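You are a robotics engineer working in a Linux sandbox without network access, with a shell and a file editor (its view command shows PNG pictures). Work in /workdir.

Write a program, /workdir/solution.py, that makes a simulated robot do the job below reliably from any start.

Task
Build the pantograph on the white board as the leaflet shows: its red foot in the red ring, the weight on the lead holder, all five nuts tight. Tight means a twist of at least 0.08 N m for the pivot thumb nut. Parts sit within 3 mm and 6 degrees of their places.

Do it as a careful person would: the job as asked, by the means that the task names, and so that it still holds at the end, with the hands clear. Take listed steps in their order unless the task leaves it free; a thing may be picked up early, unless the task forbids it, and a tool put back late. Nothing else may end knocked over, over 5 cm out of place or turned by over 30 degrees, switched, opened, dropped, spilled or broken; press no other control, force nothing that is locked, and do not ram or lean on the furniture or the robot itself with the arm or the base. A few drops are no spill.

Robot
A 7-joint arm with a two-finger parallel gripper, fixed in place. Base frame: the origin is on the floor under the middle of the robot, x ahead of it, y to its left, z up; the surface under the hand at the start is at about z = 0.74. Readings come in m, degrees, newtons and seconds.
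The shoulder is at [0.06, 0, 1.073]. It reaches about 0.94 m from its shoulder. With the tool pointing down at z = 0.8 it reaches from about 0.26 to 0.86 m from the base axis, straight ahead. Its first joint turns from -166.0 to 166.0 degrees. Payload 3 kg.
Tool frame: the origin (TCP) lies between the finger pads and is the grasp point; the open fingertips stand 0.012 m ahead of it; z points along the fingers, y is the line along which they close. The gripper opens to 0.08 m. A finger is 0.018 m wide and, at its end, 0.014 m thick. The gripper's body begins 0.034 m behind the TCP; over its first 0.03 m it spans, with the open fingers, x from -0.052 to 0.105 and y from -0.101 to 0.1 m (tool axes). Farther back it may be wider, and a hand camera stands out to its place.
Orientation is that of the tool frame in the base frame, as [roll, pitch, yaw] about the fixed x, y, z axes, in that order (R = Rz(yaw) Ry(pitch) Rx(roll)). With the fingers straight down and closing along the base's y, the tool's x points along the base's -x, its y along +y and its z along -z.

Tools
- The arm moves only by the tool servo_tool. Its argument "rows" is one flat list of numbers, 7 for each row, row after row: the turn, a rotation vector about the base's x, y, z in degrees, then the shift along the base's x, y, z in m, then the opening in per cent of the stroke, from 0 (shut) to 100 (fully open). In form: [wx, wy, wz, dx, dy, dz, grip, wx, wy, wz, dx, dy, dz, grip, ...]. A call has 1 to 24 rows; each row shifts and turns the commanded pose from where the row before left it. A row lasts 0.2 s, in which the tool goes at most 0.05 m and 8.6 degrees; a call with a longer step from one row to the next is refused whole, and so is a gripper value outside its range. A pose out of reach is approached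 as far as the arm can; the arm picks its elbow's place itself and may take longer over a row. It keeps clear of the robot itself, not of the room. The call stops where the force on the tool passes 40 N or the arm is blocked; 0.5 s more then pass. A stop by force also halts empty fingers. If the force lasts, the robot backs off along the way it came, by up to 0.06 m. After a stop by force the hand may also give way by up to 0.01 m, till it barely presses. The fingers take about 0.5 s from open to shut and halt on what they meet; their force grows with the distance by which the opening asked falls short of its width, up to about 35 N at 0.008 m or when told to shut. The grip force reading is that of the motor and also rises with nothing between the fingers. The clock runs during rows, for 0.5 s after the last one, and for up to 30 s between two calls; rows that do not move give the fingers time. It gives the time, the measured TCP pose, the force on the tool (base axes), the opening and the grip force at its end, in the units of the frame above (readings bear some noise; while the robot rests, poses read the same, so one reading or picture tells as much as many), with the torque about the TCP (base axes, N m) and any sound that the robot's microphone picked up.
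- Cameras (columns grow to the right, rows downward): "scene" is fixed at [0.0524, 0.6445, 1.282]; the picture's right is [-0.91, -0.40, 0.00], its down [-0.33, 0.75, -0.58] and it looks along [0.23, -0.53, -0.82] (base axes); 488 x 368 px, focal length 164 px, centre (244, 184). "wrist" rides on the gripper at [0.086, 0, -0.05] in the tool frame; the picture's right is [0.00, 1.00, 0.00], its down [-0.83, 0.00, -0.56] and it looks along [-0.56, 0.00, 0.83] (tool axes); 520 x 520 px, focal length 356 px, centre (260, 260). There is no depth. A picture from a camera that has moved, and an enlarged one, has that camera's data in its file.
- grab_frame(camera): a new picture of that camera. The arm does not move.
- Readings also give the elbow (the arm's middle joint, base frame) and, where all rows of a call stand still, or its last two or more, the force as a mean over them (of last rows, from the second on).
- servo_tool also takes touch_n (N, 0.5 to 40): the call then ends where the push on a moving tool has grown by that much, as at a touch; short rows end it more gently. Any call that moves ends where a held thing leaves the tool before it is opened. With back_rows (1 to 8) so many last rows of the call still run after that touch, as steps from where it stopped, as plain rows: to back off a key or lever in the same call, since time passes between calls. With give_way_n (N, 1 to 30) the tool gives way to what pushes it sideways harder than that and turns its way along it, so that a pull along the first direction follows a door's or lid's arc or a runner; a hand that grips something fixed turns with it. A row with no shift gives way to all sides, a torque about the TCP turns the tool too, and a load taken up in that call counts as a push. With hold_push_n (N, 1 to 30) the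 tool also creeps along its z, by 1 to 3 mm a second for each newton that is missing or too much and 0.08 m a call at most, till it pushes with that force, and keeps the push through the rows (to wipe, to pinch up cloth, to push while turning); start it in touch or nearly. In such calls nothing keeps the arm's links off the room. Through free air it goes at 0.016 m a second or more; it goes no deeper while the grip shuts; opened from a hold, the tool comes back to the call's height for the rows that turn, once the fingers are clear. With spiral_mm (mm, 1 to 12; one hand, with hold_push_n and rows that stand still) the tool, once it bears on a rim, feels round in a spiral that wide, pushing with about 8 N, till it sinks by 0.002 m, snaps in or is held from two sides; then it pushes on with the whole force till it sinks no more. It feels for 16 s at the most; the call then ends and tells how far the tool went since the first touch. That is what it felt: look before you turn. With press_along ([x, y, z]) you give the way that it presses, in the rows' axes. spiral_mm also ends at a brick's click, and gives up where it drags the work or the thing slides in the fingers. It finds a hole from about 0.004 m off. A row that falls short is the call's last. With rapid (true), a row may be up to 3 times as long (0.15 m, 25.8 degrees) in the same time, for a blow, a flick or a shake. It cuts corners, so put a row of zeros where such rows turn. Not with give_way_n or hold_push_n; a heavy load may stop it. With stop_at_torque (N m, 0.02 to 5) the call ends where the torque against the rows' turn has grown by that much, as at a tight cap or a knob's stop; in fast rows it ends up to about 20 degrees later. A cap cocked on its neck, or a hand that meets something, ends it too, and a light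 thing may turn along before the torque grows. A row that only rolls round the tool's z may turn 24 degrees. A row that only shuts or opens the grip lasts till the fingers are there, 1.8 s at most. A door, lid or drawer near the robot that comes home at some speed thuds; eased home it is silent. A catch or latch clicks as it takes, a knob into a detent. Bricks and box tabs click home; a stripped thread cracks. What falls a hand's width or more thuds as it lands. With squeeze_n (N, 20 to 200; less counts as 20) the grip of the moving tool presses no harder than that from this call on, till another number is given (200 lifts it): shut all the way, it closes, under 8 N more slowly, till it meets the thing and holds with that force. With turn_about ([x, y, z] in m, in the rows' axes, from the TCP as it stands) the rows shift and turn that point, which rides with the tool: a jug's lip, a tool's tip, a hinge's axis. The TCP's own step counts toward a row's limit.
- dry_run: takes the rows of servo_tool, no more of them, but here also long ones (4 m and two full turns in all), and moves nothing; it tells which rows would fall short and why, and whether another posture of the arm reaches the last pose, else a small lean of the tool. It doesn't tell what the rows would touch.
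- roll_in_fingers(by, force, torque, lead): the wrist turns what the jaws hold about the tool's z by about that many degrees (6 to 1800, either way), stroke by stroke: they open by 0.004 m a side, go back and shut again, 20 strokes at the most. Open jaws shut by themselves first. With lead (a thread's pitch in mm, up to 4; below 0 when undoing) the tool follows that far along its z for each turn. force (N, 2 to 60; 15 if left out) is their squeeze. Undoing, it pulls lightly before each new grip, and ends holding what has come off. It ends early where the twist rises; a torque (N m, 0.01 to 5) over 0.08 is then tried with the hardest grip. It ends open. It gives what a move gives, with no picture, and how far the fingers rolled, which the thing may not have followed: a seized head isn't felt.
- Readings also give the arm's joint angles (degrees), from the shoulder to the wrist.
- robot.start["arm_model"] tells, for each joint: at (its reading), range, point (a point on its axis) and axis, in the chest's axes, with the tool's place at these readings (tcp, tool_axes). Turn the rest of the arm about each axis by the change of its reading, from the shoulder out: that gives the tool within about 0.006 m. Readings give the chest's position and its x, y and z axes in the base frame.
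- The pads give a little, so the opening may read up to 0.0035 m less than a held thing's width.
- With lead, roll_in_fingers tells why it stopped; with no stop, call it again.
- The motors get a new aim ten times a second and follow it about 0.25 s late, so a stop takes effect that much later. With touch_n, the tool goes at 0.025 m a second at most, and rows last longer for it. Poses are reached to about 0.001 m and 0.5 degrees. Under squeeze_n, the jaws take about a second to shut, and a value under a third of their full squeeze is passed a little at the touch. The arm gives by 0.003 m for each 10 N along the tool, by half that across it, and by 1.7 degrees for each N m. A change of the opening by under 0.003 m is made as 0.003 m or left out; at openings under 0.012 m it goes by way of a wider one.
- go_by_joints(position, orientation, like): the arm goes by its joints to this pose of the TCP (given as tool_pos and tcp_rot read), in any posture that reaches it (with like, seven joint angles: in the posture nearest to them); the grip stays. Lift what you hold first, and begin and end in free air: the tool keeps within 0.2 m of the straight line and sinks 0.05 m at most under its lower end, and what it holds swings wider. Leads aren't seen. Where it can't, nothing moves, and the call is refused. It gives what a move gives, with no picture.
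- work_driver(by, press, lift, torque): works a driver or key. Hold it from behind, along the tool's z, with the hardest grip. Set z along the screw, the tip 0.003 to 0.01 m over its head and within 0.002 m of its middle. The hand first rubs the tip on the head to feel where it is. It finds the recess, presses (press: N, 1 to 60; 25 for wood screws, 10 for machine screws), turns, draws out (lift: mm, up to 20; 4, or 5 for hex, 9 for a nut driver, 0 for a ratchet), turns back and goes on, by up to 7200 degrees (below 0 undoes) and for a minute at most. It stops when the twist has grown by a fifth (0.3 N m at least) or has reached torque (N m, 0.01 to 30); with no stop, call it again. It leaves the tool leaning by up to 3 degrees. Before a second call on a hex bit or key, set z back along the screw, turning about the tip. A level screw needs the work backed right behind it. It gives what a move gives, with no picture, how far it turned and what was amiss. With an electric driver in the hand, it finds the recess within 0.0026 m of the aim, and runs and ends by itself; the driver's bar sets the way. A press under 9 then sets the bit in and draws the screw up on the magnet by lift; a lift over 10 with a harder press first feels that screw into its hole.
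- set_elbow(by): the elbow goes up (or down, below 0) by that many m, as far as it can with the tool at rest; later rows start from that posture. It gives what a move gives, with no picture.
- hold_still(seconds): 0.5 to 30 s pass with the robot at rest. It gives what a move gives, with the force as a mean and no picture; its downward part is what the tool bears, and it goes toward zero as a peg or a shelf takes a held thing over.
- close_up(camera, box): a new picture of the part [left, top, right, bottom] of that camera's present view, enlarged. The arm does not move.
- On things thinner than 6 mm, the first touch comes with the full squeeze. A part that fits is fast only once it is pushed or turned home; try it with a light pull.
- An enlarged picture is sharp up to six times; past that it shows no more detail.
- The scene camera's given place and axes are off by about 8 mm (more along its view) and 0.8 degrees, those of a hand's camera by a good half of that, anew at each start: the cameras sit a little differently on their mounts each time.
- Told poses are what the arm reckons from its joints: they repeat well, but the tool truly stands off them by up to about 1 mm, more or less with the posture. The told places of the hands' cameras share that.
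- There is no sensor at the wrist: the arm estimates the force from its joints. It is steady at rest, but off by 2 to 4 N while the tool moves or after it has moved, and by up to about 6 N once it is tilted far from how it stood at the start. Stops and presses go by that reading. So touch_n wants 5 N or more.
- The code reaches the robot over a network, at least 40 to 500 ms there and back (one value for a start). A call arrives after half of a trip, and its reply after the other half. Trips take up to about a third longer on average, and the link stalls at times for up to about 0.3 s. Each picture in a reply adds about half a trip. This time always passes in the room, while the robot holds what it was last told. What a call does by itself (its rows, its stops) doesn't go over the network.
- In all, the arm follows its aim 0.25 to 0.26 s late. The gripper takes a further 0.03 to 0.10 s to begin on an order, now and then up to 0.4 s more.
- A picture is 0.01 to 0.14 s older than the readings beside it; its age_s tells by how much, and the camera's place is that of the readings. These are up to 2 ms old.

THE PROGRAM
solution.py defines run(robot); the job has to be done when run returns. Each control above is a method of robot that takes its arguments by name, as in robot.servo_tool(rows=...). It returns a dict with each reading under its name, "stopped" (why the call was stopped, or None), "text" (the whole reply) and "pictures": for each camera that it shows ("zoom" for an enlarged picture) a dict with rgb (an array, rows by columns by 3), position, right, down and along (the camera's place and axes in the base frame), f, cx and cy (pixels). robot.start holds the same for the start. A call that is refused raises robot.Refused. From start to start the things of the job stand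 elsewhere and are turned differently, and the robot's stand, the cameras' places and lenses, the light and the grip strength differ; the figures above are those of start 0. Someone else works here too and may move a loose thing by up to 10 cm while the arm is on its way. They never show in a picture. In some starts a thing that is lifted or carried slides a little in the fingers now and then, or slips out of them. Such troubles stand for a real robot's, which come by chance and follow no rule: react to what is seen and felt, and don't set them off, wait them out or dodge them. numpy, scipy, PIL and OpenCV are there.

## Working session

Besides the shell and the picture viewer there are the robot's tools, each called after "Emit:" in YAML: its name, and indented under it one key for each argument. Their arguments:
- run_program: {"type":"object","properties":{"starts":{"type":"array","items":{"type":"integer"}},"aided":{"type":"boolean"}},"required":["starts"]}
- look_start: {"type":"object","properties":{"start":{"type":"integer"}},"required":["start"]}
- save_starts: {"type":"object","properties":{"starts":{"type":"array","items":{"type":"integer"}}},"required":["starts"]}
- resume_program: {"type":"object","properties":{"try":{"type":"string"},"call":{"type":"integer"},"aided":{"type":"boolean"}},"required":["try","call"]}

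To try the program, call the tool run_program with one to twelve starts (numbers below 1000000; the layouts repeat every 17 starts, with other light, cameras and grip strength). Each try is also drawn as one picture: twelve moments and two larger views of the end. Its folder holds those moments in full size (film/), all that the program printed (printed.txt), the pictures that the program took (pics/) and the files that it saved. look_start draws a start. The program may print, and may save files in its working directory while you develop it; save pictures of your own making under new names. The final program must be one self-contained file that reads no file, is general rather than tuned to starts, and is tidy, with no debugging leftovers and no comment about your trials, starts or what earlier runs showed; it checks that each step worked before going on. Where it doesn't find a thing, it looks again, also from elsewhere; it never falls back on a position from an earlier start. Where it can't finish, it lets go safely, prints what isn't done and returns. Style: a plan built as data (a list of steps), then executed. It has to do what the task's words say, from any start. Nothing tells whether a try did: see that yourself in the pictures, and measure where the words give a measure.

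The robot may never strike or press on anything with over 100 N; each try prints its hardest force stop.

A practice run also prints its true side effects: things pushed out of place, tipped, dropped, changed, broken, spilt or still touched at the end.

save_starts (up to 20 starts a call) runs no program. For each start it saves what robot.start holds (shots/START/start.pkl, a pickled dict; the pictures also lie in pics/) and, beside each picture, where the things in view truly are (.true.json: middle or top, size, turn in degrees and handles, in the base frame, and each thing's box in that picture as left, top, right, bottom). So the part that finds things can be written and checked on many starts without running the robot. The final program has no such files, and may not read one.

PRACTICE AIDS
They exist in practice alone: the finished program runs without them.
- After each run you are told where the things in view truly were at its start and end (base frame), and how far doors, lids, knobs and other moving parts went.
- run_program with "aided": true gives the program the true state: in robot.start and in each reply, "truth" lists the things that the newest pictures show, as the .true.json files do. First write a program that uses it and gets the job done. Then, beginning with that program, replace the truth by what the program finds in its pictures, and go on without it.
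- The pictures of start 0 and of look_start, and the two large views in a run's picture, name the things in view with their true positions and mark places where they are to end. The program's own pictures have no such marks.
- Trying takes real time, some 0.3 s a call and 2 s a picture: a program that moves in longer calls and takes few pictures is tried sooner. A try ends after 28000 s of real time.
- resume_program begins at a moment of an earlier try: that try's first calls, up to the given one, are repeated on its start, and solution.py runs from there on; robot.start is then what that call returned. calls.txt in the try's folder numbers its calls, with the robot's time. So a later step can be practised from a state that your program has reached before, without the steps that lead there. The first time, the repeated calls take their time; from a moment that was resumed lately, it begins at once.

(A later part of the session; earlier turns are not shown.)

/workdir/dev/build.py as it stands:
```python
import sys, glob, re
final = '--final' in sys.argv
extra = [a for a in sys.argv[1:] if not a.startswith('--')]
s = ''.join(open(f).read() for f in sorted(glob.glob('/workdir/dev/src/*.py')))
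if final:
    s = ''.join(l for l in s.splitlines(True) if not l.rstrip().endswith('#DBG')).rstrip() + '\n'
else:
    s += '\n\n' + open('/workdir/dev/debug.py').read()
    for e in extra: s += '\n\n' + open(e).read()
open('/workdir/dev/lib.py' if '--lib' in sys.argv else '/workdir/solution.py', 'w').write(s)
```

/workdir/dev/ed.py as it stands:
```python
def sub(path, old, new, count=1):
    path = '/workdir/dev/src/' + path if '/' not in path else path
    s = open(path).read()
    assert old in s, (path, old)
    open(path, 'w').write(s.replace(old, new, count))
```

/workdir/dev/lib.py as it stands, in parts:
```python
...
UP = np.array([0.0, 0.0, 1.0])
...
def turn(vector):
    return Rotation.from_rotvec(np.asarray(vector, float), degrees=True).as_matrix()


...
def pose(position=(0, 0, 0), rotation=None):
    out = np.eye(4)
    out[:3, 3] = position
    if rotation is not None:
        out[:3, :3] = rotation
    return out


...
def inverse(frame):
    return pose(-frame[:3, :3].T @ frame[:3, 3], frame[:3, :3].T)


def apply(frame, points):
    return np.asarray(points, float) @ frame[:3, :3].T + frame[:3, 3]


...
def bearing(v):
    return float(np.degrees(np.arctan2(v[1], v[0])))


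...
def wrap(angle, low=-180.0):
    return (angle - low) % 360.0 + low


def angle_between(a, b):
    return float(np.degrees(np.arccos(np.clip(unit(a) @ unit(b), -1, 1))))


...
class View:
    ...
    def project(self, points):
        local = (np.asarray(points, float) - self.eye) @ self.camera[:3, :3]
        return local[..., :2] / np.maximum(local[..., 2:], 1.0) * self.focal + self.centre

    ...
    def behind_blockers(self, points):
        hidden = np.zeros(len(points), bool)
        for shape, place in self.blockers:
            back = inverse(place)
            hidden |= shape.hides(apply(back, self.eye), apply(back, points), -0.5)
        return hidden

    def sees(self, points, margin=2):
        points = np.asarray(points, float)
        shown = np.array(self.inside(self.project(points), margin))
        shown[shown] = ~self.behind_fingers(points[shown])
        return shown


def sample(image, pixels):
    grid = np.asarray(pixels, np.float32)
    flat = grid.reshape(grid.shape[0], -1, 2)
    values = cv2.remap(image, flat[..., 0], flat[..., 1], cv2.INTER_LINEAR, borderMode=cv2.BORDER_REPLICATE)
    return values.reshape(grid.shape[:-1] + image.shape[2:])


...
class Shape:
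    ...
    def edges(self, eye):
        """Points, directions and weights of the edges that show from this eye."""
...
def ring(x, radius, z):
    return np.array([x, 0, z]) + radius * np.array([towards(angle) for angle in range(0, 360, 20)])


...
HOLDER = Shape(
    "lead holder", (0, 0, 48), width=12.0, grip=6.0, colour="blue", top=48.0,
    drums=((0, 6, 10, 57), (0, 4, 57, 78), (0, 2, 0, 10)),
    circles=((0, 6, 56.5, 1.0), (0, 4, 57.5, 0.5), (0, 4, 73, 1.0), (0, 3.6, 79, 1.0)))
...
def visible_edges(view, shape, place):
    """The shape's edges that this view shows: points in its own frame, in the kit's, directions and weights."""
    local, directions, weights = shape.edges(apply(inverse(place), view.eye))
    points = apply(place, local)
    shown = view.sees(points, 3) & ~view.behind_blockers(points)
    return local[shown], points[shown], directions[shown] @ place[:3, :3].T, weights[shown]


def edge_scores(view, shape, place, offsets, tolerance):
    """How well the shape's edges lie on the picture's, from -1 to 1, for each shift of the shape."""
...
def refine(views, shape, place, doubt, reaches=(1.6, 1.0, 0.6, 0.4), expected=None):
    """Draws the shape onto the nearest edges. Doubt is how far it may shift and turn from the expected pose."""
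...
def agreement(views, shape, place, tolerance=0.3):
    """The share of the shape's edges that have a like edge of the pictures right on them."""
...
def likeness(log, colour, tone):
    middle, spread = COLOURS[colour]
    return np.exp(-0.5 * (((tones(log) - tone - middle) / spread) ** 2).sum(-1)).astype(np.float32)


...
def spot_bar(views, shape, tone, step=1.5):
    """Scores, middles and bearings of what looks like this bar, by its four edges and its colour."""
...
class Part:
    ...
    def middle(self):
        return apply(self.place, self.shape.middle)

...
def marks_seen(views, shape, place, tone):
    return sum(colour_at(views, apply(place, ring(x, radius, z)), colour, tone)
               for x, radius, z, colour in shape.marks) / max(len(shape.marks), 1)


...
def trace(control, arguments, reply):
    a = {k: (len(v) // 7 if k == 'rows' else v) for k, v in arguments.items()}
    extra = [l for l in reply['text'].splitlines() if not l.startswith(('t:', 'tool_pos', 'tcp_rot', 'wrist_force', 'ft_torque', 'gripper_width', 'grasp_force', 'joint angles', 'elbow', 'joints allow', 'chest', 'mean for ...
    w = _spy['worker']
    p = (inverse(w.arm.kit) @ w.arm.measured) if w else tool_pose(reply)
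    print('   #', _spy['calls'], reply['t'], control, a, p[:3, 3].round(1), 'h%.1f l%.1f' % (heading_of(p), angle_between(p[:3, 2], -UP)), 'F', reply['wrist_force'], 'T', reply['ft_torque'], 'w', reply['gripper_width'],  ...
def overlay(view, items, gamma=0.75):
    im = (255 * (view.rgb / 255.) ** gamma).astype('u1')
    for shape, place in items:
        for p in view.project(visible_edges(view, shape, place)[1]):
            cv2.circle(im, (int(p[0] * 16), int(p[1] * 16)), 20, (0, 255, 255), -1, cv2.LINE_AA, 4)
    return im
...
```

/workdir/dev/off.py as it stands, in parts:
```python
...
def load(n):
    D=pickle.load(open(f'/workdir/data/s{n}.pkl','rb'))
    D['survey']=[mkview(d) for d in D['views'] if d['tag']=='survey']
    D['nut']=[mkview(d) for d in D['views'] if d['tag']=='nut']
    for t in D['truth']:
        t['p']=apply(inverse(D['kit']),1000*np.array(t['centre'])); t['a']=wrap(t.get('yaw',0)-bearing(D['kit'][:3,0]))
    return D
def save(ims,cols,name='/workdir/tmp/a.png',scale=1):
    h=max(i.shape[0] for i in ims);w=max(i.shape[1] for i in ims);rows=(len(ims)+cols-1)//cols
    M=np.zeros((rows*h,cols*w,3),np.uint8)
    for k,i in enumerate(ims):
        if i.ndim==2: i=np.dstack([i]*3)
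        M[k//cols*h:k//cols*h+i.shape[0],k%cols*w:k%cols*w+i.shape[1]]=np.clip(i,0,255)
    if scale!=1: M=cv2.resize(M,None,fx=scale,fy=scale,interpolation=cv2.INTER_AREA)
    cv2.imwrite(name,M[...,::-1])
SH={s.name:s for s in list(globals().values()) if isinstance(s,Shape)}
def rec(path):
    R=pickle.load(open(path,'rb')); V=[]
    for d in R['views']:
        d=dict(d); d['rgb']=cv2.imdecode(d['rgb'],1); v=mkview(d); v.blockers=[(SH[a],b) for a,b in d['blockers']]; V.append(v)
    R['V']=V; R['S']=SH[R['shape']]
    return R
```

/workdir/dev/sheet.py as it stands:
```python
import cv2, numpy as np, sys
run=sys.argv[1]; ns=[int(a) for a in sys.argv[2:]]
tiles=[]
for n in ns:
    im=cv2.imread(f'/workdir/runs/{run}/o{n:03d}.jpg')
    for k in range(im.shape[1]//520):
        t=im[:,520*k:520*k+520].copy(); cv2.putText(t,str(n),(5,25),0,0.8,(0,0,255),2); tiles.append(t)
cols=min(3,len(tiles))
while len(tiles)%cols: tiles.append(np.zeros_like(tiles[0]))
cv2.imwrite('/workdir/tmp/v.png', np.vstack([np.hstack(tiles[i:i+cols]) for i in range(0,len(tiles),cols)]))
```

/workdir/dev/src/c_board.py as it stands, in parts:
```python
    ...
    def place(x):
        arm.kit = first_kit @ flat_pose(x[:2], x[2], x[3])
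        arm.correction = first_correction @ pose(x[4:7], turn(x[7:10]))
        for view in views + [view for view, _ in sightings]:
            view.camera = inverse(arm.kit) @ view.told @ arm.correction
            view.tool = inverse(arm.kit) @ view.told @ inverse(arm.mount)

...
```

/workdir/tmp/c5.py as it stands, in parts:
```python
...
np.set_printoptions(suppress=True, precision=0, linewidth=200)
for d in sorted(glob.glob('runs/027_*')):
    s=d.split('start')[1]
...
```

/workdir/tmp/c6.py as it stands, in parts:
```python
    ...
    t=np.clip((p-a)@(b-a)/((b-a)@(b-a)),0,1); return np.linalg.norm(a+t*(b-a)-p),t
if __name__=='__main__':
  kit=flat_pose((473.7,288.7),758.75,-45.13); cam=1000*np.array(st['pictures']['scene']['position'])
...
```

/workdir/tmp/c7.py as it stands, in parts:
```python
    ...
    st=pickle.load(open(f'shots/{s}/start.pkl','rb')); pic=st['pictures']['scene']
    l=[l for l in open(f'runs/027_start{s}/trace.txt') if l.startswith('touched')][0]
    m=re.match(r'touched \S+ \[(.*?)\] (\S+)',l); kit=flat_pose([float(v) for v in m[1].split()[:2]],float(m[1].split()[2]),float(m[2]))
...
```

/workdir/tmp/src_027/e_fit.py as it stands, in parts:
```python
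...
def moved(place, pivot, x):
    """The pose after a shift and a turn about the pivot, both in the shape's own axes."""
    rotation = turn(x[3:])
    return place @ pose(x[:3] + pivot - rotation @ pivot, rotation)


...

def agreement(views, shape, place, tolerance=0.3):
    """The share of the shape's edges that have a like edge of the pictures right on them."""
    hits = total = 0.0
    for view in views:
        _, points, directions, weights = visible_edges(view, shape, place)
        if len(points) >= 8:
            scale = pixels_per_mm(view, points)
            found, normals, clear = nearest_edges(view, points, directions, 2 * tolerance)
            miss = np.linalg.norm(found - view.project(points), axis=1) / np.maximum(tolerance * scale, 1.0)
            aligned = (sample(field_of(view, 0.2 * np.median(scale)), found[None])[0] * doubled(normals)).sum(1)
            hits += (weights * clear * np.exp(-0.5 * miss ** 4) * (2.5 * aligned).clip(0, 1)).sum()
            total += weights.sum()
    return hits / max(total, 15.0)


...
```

```bash
cd /workdir; python3 dev/build.py --lib; cat > tmp/p1.py <<'EOF'
import sys,glob; sys.path.insert(0,'dev')
from off import *
import lib
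def core(shape):
    if shape.slabs:
        return np.linspace((15,0,3.5),(2*shape.middle[0]-15,0,3.5),20)
    if shape is HOLDER: return np.linspace((0,0,16),(0,0,52),12)
    return ring(0,0.35*shape.width,shape.middle[2]+0.5)
def col(views,shape,place,tone):
    pts=apply(place,core(shape)); out=[]
    for v in views:
        ok=v.sees(pts)&~v.behind_blockers(pts)
        out.append(likeness(sample(v.log,v.project(pts)[None])[0],shape.colour,tone)[ok].mean() if ok.sum()>=3 else -1)
    return np.array(out)
def shown(views,shape,place):
    return np.array([len(visible_edges(v,shape,place)[0])/max(1,len(shape.edges(apply(inverse(place),v.eye))[0])) for v in views])
rows=[]
for d in sorted(glob.glob('runs/027_*')):
    for l in open(d+'/trace.txt'):
        if l[3:12]==' inspect ':
            R=rec(f'{d}/r{l[:3]}.pkl'); S=R['S']
            err=np.linalg.norm([float(x) for x in l.split('ERR [')[1].split(']')[0].split()]) if 'ERR' in l else 999
            rows.append((S.name,d[-2:],l[:3],R['fit'],err,col(R['V'],S,R['place'],R['tone']),shown(R['V'],S,R['place']),R['place'][:3,3],angle_between(R['place'][:3,2],UP)))
pickle.dump(rows,open('tmp/p1.pkl','wb'))
for n in SH:
    rs=[r for r in rows if r[0]==n]
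    if not rs: continue
    real=[r for r in rs if r[4]<7]; ph=[r for r in rs if r[4]>=7]
    print('==',n,len(real),len(ph))
    if real: print(' real fit',np.sort([r[3] for r in real])[:6].round(2),'col',np.sort([r[5].max() for r in real])[:8].round(2),'shown',np.sort([r[6].max() for r in real])[:4].round(2))
    for r in sorted(ph,key=lambda r:-r[3])[:7]: print('   ph',r[1],r[2],round(r[3],2),round(r[4]),r[5].round(2),r[6].round(2),r[7].round(),round(r[8]))
EOF
python3 tmp/p1.py
```

```text
== long pale bar 26 22
 real fit [0.57 0.58 0.64 0.64 0.65 0.65] col [0.69 0.74 0.74 0.76 0.77 0.79 0.79 0.79] shown [0.61 0.61 0.62 0.62]
   ph 54 026 0.57 229 [0.75 0.61] [0.81 1.  ] [-301.   74.   -2.] 0
   ph 54 009 0.57 230 [0.72 0.54] [0.81 1.  ] [-302.   73.   -2.] 0
   ph 54 007 0.56 266 [0.52 0.32] [0.88 1.  ] [-341. -285.   -2.] 0
   ph 54 011 0.55 266 [0.51 0.32] [0.82 1.  ] [-341. -285.   -2.] 0
   ph 54 013 0.55 230 [0.75 0.56] [0.81 1.  ] [-302.   73.   -2.] 0
   ph 54 022 0.54 229 [0.73 0.55] [0.87 1.  ] [-301.   74.   -2.] 0
   ph 54 024 0.54 266 [0.51 0.33] [0.82 1.  ] [-341. -284.   -1.] 0
== short pale bar 17 1
 real fit [0.54 0.55 0.55 0.62 0.65 0.65] col [0.45 0.68 0.73 0.74 0.78 0.79 0.79 0.83] shown [1. 1. 1. 1.]
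   ph 59 112 0.36 46 [0.17 0.42] [0.36 0.42] [  1. -71.  -4.] 4
== long dark bar 13 1
 real fit [0.51 0.52 0.57 0.74 0.77 0.81] col [0.6  0.65 0.73 0.73 0.73 0.73 0.76 0.81] shown [0.8  0.8  0.92 1.  ]
   ph 59 107 0.46 8 [0.84 0.83] [0.9  0.91] [-26.  67.  11.] 4
== short dark bar 10 1
 real fit [0.71 0.84 0.85 0.86 0.87 0.87] col [0.73 0.74 0.76 0.78 0.81 0.82 0.82 0.84] shown [1. 1. 1. 1.]
   ph 56 070 0.49 33 [0.89 0.02] [1. 1.] [181. -59.  -4.] 75
== washer 49 33
 real fit [0.6  0.64 0.65 0.68 0.69 0.69] col [0.3  0.32 0.41 0.43 0.46 0.55 0.55 0.56] shown [1. 1. 1. 1.]
   ph 66 078 0.63 202 [0. 0.] [1. 1.] [250. 120.  25.] 0
   ph 66 053 0.54 11 [-1 -1] [0.25 0.26] [79.  6.  8.] 46
   ph 66 074 0.52 201 [0. 0.] [1. 1.] [250. 120.  25.] 0
   ph 67 030 0.49 33 [-1 -1] [0.31 0.  ] [  8. 110. -17.] 0
   ph 66 058 0.44 11 [-1 -1] [0.34 0.15] [86.  9.  9.] 81
   ph 67 050 0.43 331 [0. 0.] [1. 1.] [-386. -104.   -7.] 0
   ph 66 062 0.43 338 [0.   0.05] [1. 1.] [-300. -234.    5.] 68
== nut 69 51
 real fit [0.64 0.65 0.65 0.69 0.7  0.7 ] col [0.2  0.21 0.25 0.43 0.47 0.56 0.59 0.59] shown [0.74 0.76 0.87 0.89]
   ph 61 189 0.59 34 [-1 -1] [0.11 0.04] [-16.  90.   3.] 0
   ph 61 143 0.58 34 [-1 -1] [0.16 0.12] [-60.  31.  -0.] 0
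   ph 61 191 0.56 29 [-1 -1] [0.08 0.12] [-76.  19.   4.] 90
   ph 58 156 0.55 27 [-1 -1] [0.09 0.15] [-87.   4.   3.] 0
   ph 58 152 0.53 98 [-1.    0.03] [0.09 0.14] [ 18. -57.  13.] 180
   ph 58 150 0.49 249 [0.03 0.12] [0.8 0.7] [-317.  110.    4.] 90
   ph 61 187 0.46 22 [-1 -1] [0.01 0.23] [ -1. 110.  16.] 150
== weight 4 0
 real fit [0.81 0.86 0.9  0.91] col [0.67 0.74 0.78 0.93] shown [1. 1. 1. 1.]
== lead holder 12 37
 real fit [0.28 0.31 0.33 0.37 0.37 0.43] col [0.07 0.07 0.37 0.47 0.54 0.56 0.63 0.7 ] shown [0.26 0.28 0.29 0.31]
   ph 60 178 0.61 11 [-1 -1] [0.24 0.26] [-48. -55.  24.] 102
   ph 60 181 0.43 42 [0.28 0.  ] [0.6  0.76] [-39. -79.  56.] 134
   ph 60 187 0.36 14 [-1 -1] [0.1  0.22] [-42. -53.   3.] 108
   ph 60 211 0.34 12 [0.61 0.63] [0.26 0.53] [-42. -52.   7.] 109
   ph 60 154 0.34 20 [-1 -1] [0.08 0.26] [-41. -52.  -2.] 109
   ph 60 202 0.34 999 [0. 0.] [1. 1.] [-292.  106.   71.] 154
   ph 60 191 0.33 999 [0. 0.] [1. 1.] [-290.  106.   73.] 152
```

```bash
cd /workdir; grep -v '^   #' runs/027_start51/trace.txt | sed -n 4,16p | cut -c1-170; grep -v '^   #' runs/027_start54/trace.txt | sed -n 5,18p | cut -c1-170; python3 dev/sheet.py 027_start51 4 5 6 7; cp tmp/v.png tmp/v1.png; python3 dev/sheet.py 027_start54 5 6 7 8; python3 -c "
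import cv2,numpy as np
a,b=cv2.imread('tmp/v1.png'),cv2.imread('tmp/v.png'); print(a.shape,b.shape); w=min(a.shape[1],b.shape[1]); cv2.imwrite('tmp/v.png',cv2.resize(np.vstack([a[:,:w],b[:,:w]]),None,fx=.8,fy=.8,interpolation=cv2.INTER_AREA))"
```

```text
stock [('long dark bar', np.float64(0.7), 250, 1), ('long pale bar', np.float64(0.6), -249, 1), ('short dark bar', np.float64(0.8), 315, -60), ('short pale bar', np.float
STEP long pale bar on the post
001 inspect long pale bar fit 0.64 at [-249.9 -119.2   -2.7] yaw 89.97 tilt 0.1 ERR [-0.5 -1.1 -1.4] yaw 0.06 tilt 0
002 before grasp long pale bar fit 0.64 at [-250.3 -117.9   -2.8] yaw 89.84 tilt 0.2 d [1.34 0.14 0.1 ] [ 0.01 -0.08 -0.13] ERR [-0.6  0.2 -1.3] yaw -0.07 tilt 0
003 in hand long pale bar fit 0.79 at [-250.8 -119.7   16.8] yaw 90.36 tilt 1.8 d [-1.41  0.68  5.27] [-0.13 -1.76  0.01] ERR [-1.5 -1.2  3.9] yaw 0.45 tilt 1
FORCED DROP long pale bar [-137.   16.   61.]
TROUBLE the long pale bar is not in the fingers
STEP long pale bar on the post
004 inspect long pale bar fit 0.44 at [-202.5  -69.8   -2.8] yaw 50.10 tilt 93.6 ERR [-15.6   4.8 -15.3] yaw 0.18 tilt 90
stock [('long dark bar', np.float64(0.7), 250, 1), ('short dark bar', np.float64(0.8), 315, -60), ('short pale bar', np.float64(0.6), -338, -104), ('nut', 1.9, 383, 88), 
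stock [('long dark bar', np.float64(0.7), 250, 1), ('short dark bar', np.float64(0.8), 315, -60), ('short pale bar', np.float64(0.6), -339, -105), ('nut', 1.5, 360, 16), 
stock [('washer', 0.9, 0, -75), ('long dark bar', np.float64(0.7), 250, 0), ('long pale bar', np.float64(0.5), -159, 157), ('short dark bar', np.float64(0.8), 315, -60), 
005 inspect long pale bar fit 0.18 at [-284.8  143.7   -0.3] yaw 3.93 tilt 4.7 ERR [-50.3 129.7   5.7] yaw -45.98 tilt 90
stock [('long dark bar', np.float64(0.9), 245, -29), ('long pale bar', np.float64(0.7), -229, -30), ('short dark bar', np.float64(0.9), 315, -60), ('short pale bar', np.f
STEP long pale bar on the post
001 inspect long pale bar fit 0.83 at [-223.8   90.    -1.3] yaw -92.60 tilt 0.6 ERR [-1.6  0.2  0.2] yaw 0.41 tilt 0
002 before grasp long pale bar fit 0.95 at [-223.9   89.8   -1.3] yaw -92.69 tilt 0.6 d [ 0.14 -0.32 -0.  ] [-0.  -0.  -0.1] ERR [-1.9  0.1  0.2] yaw 0.31 tilt 0
003 in hand long pale bar fit 0.93 at [-224.4   89.4   16.4] yaw -92.41 tilt 0.4 d [ 0.36 -0.45  0.31] [-0.4  -0.33  0.14] ERR [-1.1  0.4  1.6] yaw -0.40 tilt 0
TROUBLE the long pale bar is not in the fingers
STEP long pale bar on the post
004 inspect long pale bar fit 0.14 at [ 76.4 -46.9  17.1] yaw -178.77 tilt 41.3 ERR [44.2 10.4 30. ] yaw 33.23 tilt 90
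005 inspect long pale bar fit 0.43 at [ 75.3 143.1  -1.5] yaw -179.79 tilt 0.4 ERR [ 41.  197.6  -4.4] yaw 32.22 tilt 90
stock [('long dark bar', np.float64(0.9), 245, -29), ('short dark bar', np.float64(0.9), 315, -60), ('short pale bar', np.float64(0.8), -321, -106), ('nut', 1.9, 318, 146
006 inspect long pale bar fit 0.37 at [ 23.  138.5  20.9] yaw -179.82 tilt 91.0 ERR [-11.4 185.5  10.5] yaw 32.19 tilt 90
stock [('long dark bar', np.float64(0.9), 245, -29), ('long pale bar', np.float64(0.5), -315, -46), ('short dark bar', np.float64(0.9), 315, -59), ('nut', 1.7, 316, 45), 
007 inspect long pale bar fit 0.56 at [-341.1 -284.7   -1.9] yaw 83.61 tilt 0.2 ERR [-242.1 -110.6   -5.2] yaw -64.38 tilt 90
008 before grasp long pale bar fit 0.26 at [-342.8 -285.7   -1.9] yaw 83.27 tilt 0.2 d [-1.25  0.9   0.01] [ 0.    0.02 -0.33] ERR [-243.1 -111.7   -5.2] yaw -64.72 tilt 
(1560, 1560, 3) (1560, 1560, 3)
```

View /workdir/tmp/v.png

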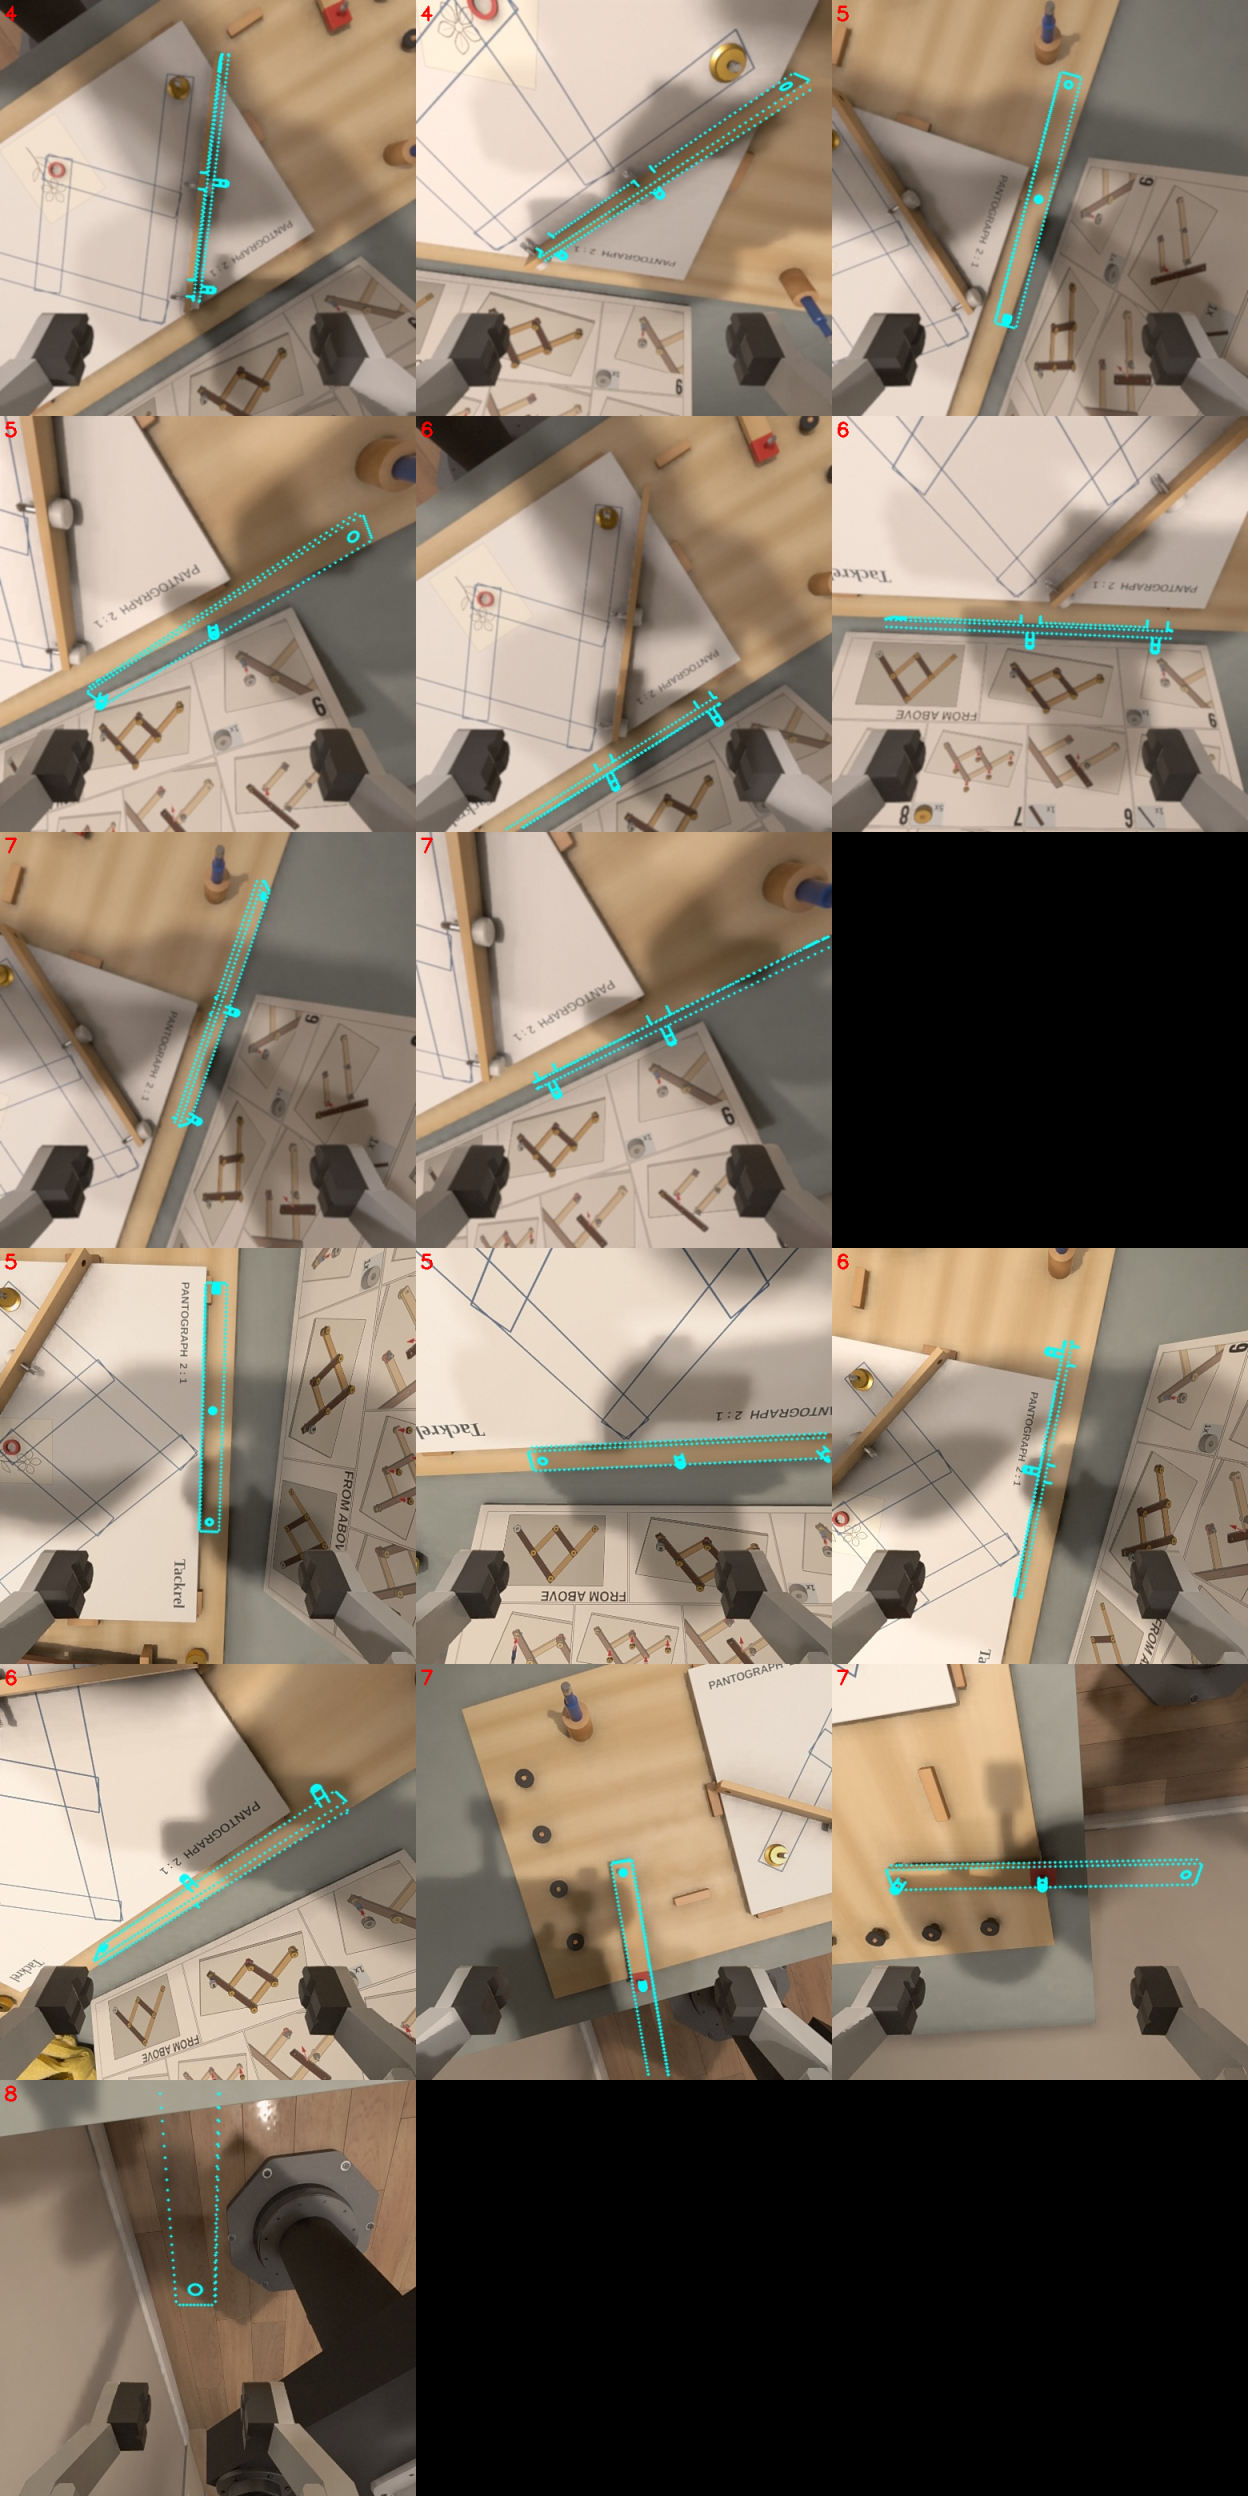

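```bash
cd /workdir; cat > tmp/b1.py <<'EOF'
import sys,glob,time; sys.path.insert(0,'dev')
from off import *
import lib
np.set_printoptions(suppress=True, precision=2, linewidth=200)
def truth_of(R,name):
    t=[t for t in R['truth'] if t['name']==name]
    if not t: return None
    t=t[0]; return apply(inverse(R['kit']),1000*np.array(t['centre'])), wrap(t['yaw']-bearing(R['kit'][:3,0])), t.get('tilt')
if __name__=='__main__':
  ims=[]
  for path in ('027_start51/r004','027_start54/r004'):
    R=rec(f'runs/{path}.pkl'); S=R['S']; V=R['V']; c,yaw,tilt=truth_of(R,S.name); print(path,c,yaw,tilt)
    best=[]
    for flip in (0,180):
      for roll in (-90,90):
        rot=turn([0,0,yaw+flip])@turn([roll,0,0]); p=pose(c-rot@np.array([120,0,7.5]),rot)
        q=refine(V,S,p,[8,8,8,10,3,3],(2.5,1.6,1.0,0.6,0.4))
        best.append((agreement(V,S,q),flip,roll,q)); print(flip,roll,round(best[-1][0],2),[round(agreement([v],S,q),2) for v in V],apply(q,(120,0,7.5))-c,marks_seen(V,S,q,R['tone']), [edge_scores(v,S,q,np.zeros((1,3)),2.0) for v in V])
    q=max(best,key=lambda b:b[0])[3]
    for v in V: ims.append(overlay(v,[(S,q)]))
    for v in V: print('  spots',[(round(s,2),m.round(),round(y)) for s,m,y in spot_bar([v],S,R['tone'])])
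  save(ims,2,'/workdir/tmp/v.png')
EOF
python3 tmp/b1.py
```

```text
027_start51/r004 [-115.72   22.2    11.22] 49.91242947467504 90
0 -90 0.41 [np.float64(0.51), np.float64(0.28)] [-0.28  0.5  -0.27] 0.9555069506168365 [array([0.56]), array([0.22])]
0 90 0.67 [np.float64(0.67), np.float64(0.67)] [-0.41 -0.94 -0.47] 0.8566396236419678 [array([0.57]), array([0.52])]
180 -90 0.58 [np.float64(0.65), np.float64(0.52)] [-0.19 -0.64 -0.53] 0.7100334763526917 [array([0.56]), array([0.38])]
180 90 0.37 [np.float64(0.47), np.float64(0.25)] [-0.48  0.44 -0.57] 0.47758217237424105 [array([0.45]), array([0.16])]
  spots [(0.88, array([-156.,  148.,    5.]), 179), (0.81, array([ 23., 146.,   5.]), 0), (0.77, array([-94., 148.,   5.]), 0), (0.69, array([ -66., -142.,    5.]), 2), (0.67, array([-58., 148.,   5.]), 179)]
  spots [(1.09, array([-125.,   22.,    5.]), 51), (1.03, array([-60., 136.,   5.]), 0), (0.95, array([-114.,  138.,    5.]), 0), (0.92, array([-160.,  139.,    5.]), 178), (0.9, array([-20., 138.,   5.]), 0)]
027_start54/r004 [-85.6  -54.88  11.19] -32.009019888365515 90
0 -90 0.75 [np.float64(0.68), np.float64(0.83)] [-0.27  0.19  0.11] 0.7478823959827423 [array([0.57]), array([0.68])]
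0 90 0.28 [np.float64(0.38), np.float64(0.18)] [ 0.25  0.08 -0.27] 0.4458032250404358 [array([0.34]), array([0.27])]
180 -90 0.23 [np.float64(0.28), np.float64(0.18)] [ 0.37 -0.24 -0.45] 0.2932697009166034 [array([0.12]), array([0.2])]
180 90 0.62 [np.float64(0.64), np.float64(0.6)] [-0.1   0.09  0.1 ] 0.8192658722400665 [array([0.49]), array([0.53])]
  spots [(1.0, array([ -9., 142.,   5.]), 0), (0.99, array([-68., 142.,   5.]), 0), (0.8, array([-99., 142.,   5.]), 0), (0.78, array([ 22., 142.,   5.]), 0), (0.62, array([-158., -146.,    5.]), 179)]
  spots [(1.04, array([-84., 134.,   5.]), 0), (0.88, array([-102.,  -46.,    5.]), 148), (0.83, array([-54., 132.,   5.]), 0), (0.75, array([-76., -62.,   5.]), 148), (0.68, array([ -68., -157.,    5.]), 179)]
```

View /workdir/tmp/v.png

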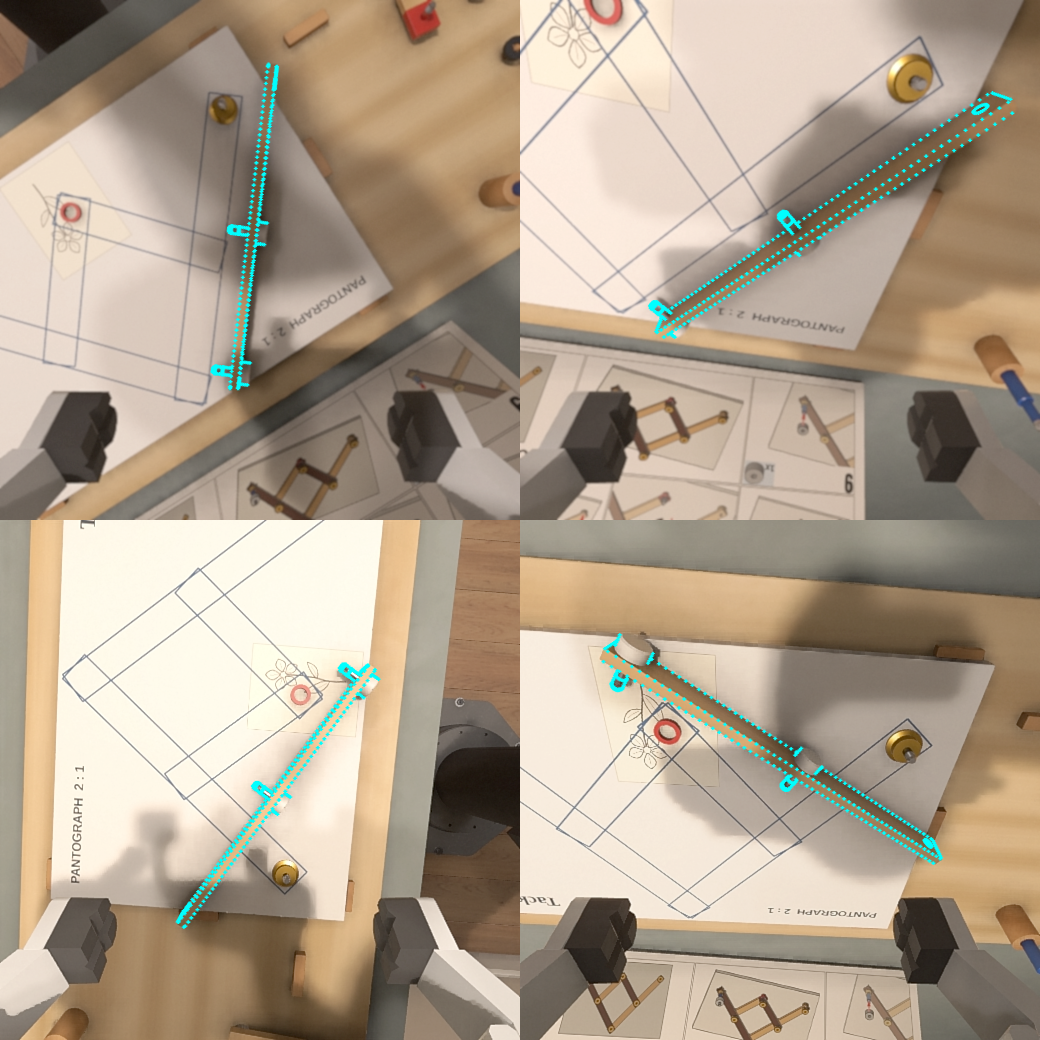

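```bash
cd /workdir; PYTHONPATH=dev python3 - <<'EOF'
from ed import sub
sub('e_fit.py','''def agreement(views, shape, place, tolerance=0.3):
    """The share of the shape's edges that have a like edge of the pictures right on them."""
    hits = total = 0.0
    for view in views:
        _, points, directions, weights = visible_edges(view, shape, place)
        if len(points) >= 8:
''','''def agreement(views, shape, place, lengthwise=1.0, tolerance=0.3):
    """The share of the shape's edges that have a like edge of the pictures right on them.

    Lengthwise is how much the long edges of a bar count.
    """
    hits = total = 0.0
    for view in views:
        _, points, directions, weights = visible_edges(view, shape, place)
        if len(points) >= 8:
            weights = weights * np.where(np.abs(directions @ place[:3, 0]) > 0.9999, lengthwise, 1.0)
''')
EOF
python3 dev/build.py --lib; cat > tmp/b2.py <<'EOF'
import sys,glob; sys.path.insert(0,'tmp')
from b1 import *
rows=pickle.load(open('tmp/p1.pkl','rb'))
for n in ('long pale bar','short pale bar','long dark bar','short dark bar'):
    out=[]
    for r in rows:
        if r[0]!=n: continue
        R=rec(f'runs/027_start{r[1]}/r{r[2]}.pkl'); S=R['S']
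        fl=[]
        for flip in ((0,0,180),(180,0,0)):
            q=refine(R['V'],S,moved(R['place'],np.array(S.middle),np.r_[0,0,0,flip]),[8,8,8,1,3,3],(1.6,1,.6,.4)); fl.append(agreement(R['V'],S,q,0.0))
        out.append((r[4]<7,round(r[3],2),round(agreement(R['V'],S,R['place'],0.0),2),round(max(fl),2),r[1],r[2],round(r[8])))
    print(n); 
    print('  real',[tuple(float(x) for x in o[1:4])+o[4:] for o in sorted([o for o in out if o[0]],key=lambda o:o[2])[:7]])
    print('  ph',[tuple(float(x) for x in o[1:3])+o[4:] for o in sorted([o for o in out if not o[0]],key=lambda o:-o[2])[:6]])
EOF
python3 tmp/b2.py
```

```text
long pale bar
  real [(0.57, 0.25, 0.3, '59', '120', 3), (0.58, 0.3, 0.25, '59', '117', 2), (0.72, 0.44, 0.47, '59', '130', 0), (0.67, 0.47, 0.34, '51', '008', 91), (0.67, 0.47, 0.35, '51', '014', 91), (0.64, 0.48, 0.34, '51', '015', 90), (0.65, 0.49, 0.33, '51', '016', 91)]
  ph [(0.57, 0.61, '54', '009', 0), (0.57, 0.61, '54', '026', 0), (0.54, 0.59, '54', '022', 0), (0.55, 0.58, '54', '013', 0), (0.56, 0.57, '54', '007', 0), (0.55, 0.57, '54', '011', 0)]
short pale bar
  real [(0.54, 0.44, 0.43, '59', '113', 1), (0.55, 0.44, 0.45, '59', '114', 1), (0.55, 0.44, 0.44, '59', '115', 1), (0.62, 0.59, 0.57, '56', '011', 0), (0.71, 0.62, 0.63, '56', '015', 0), (0.65, 0.62, 0.57, '59', '008', 0), (0.68, 0.62, 0.59, '61', '008', 0)]
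  ph [(0.36, 0.5, '59', '112', 4)]
long dark bar
  real [(0.57, 0.3, 0.35, '59', '104', 1), (0.51, 0.33, 0.33, '59', '108', 5), (0.52, 0.34, 0.34, '59', '109', 5), (0.74, 0.61, 0.4, '60', '045', 1), (0.77, 0.67, 0.5, '59', '042', 0), (0.81, 0.73, 0.55, '61', '039', 1), (0.86, 0.76, 0.58, '55', '042', 2)]
  ph [(0.46, 0.34, '59', '107', 4)]
short dark bar
  real [(0.71, 0.75, 0.75, '56', '071', 26), (0.85, 0.79, 0.79, '55', '053', 1), (0.84, 0.8, 0.81, '55', '056', 7), (0.88, 0.83, 0.83, '60', '053', 1), (0.86, 0.84, 0.83, '56', '067', 1), (0.87, 0.85, 0.85, '61', '047', 0), (0.87, 0.86, 0.87, '59', '050', 1)]
  ph [(0.49, 0.54, '56', '070', 75)]
```

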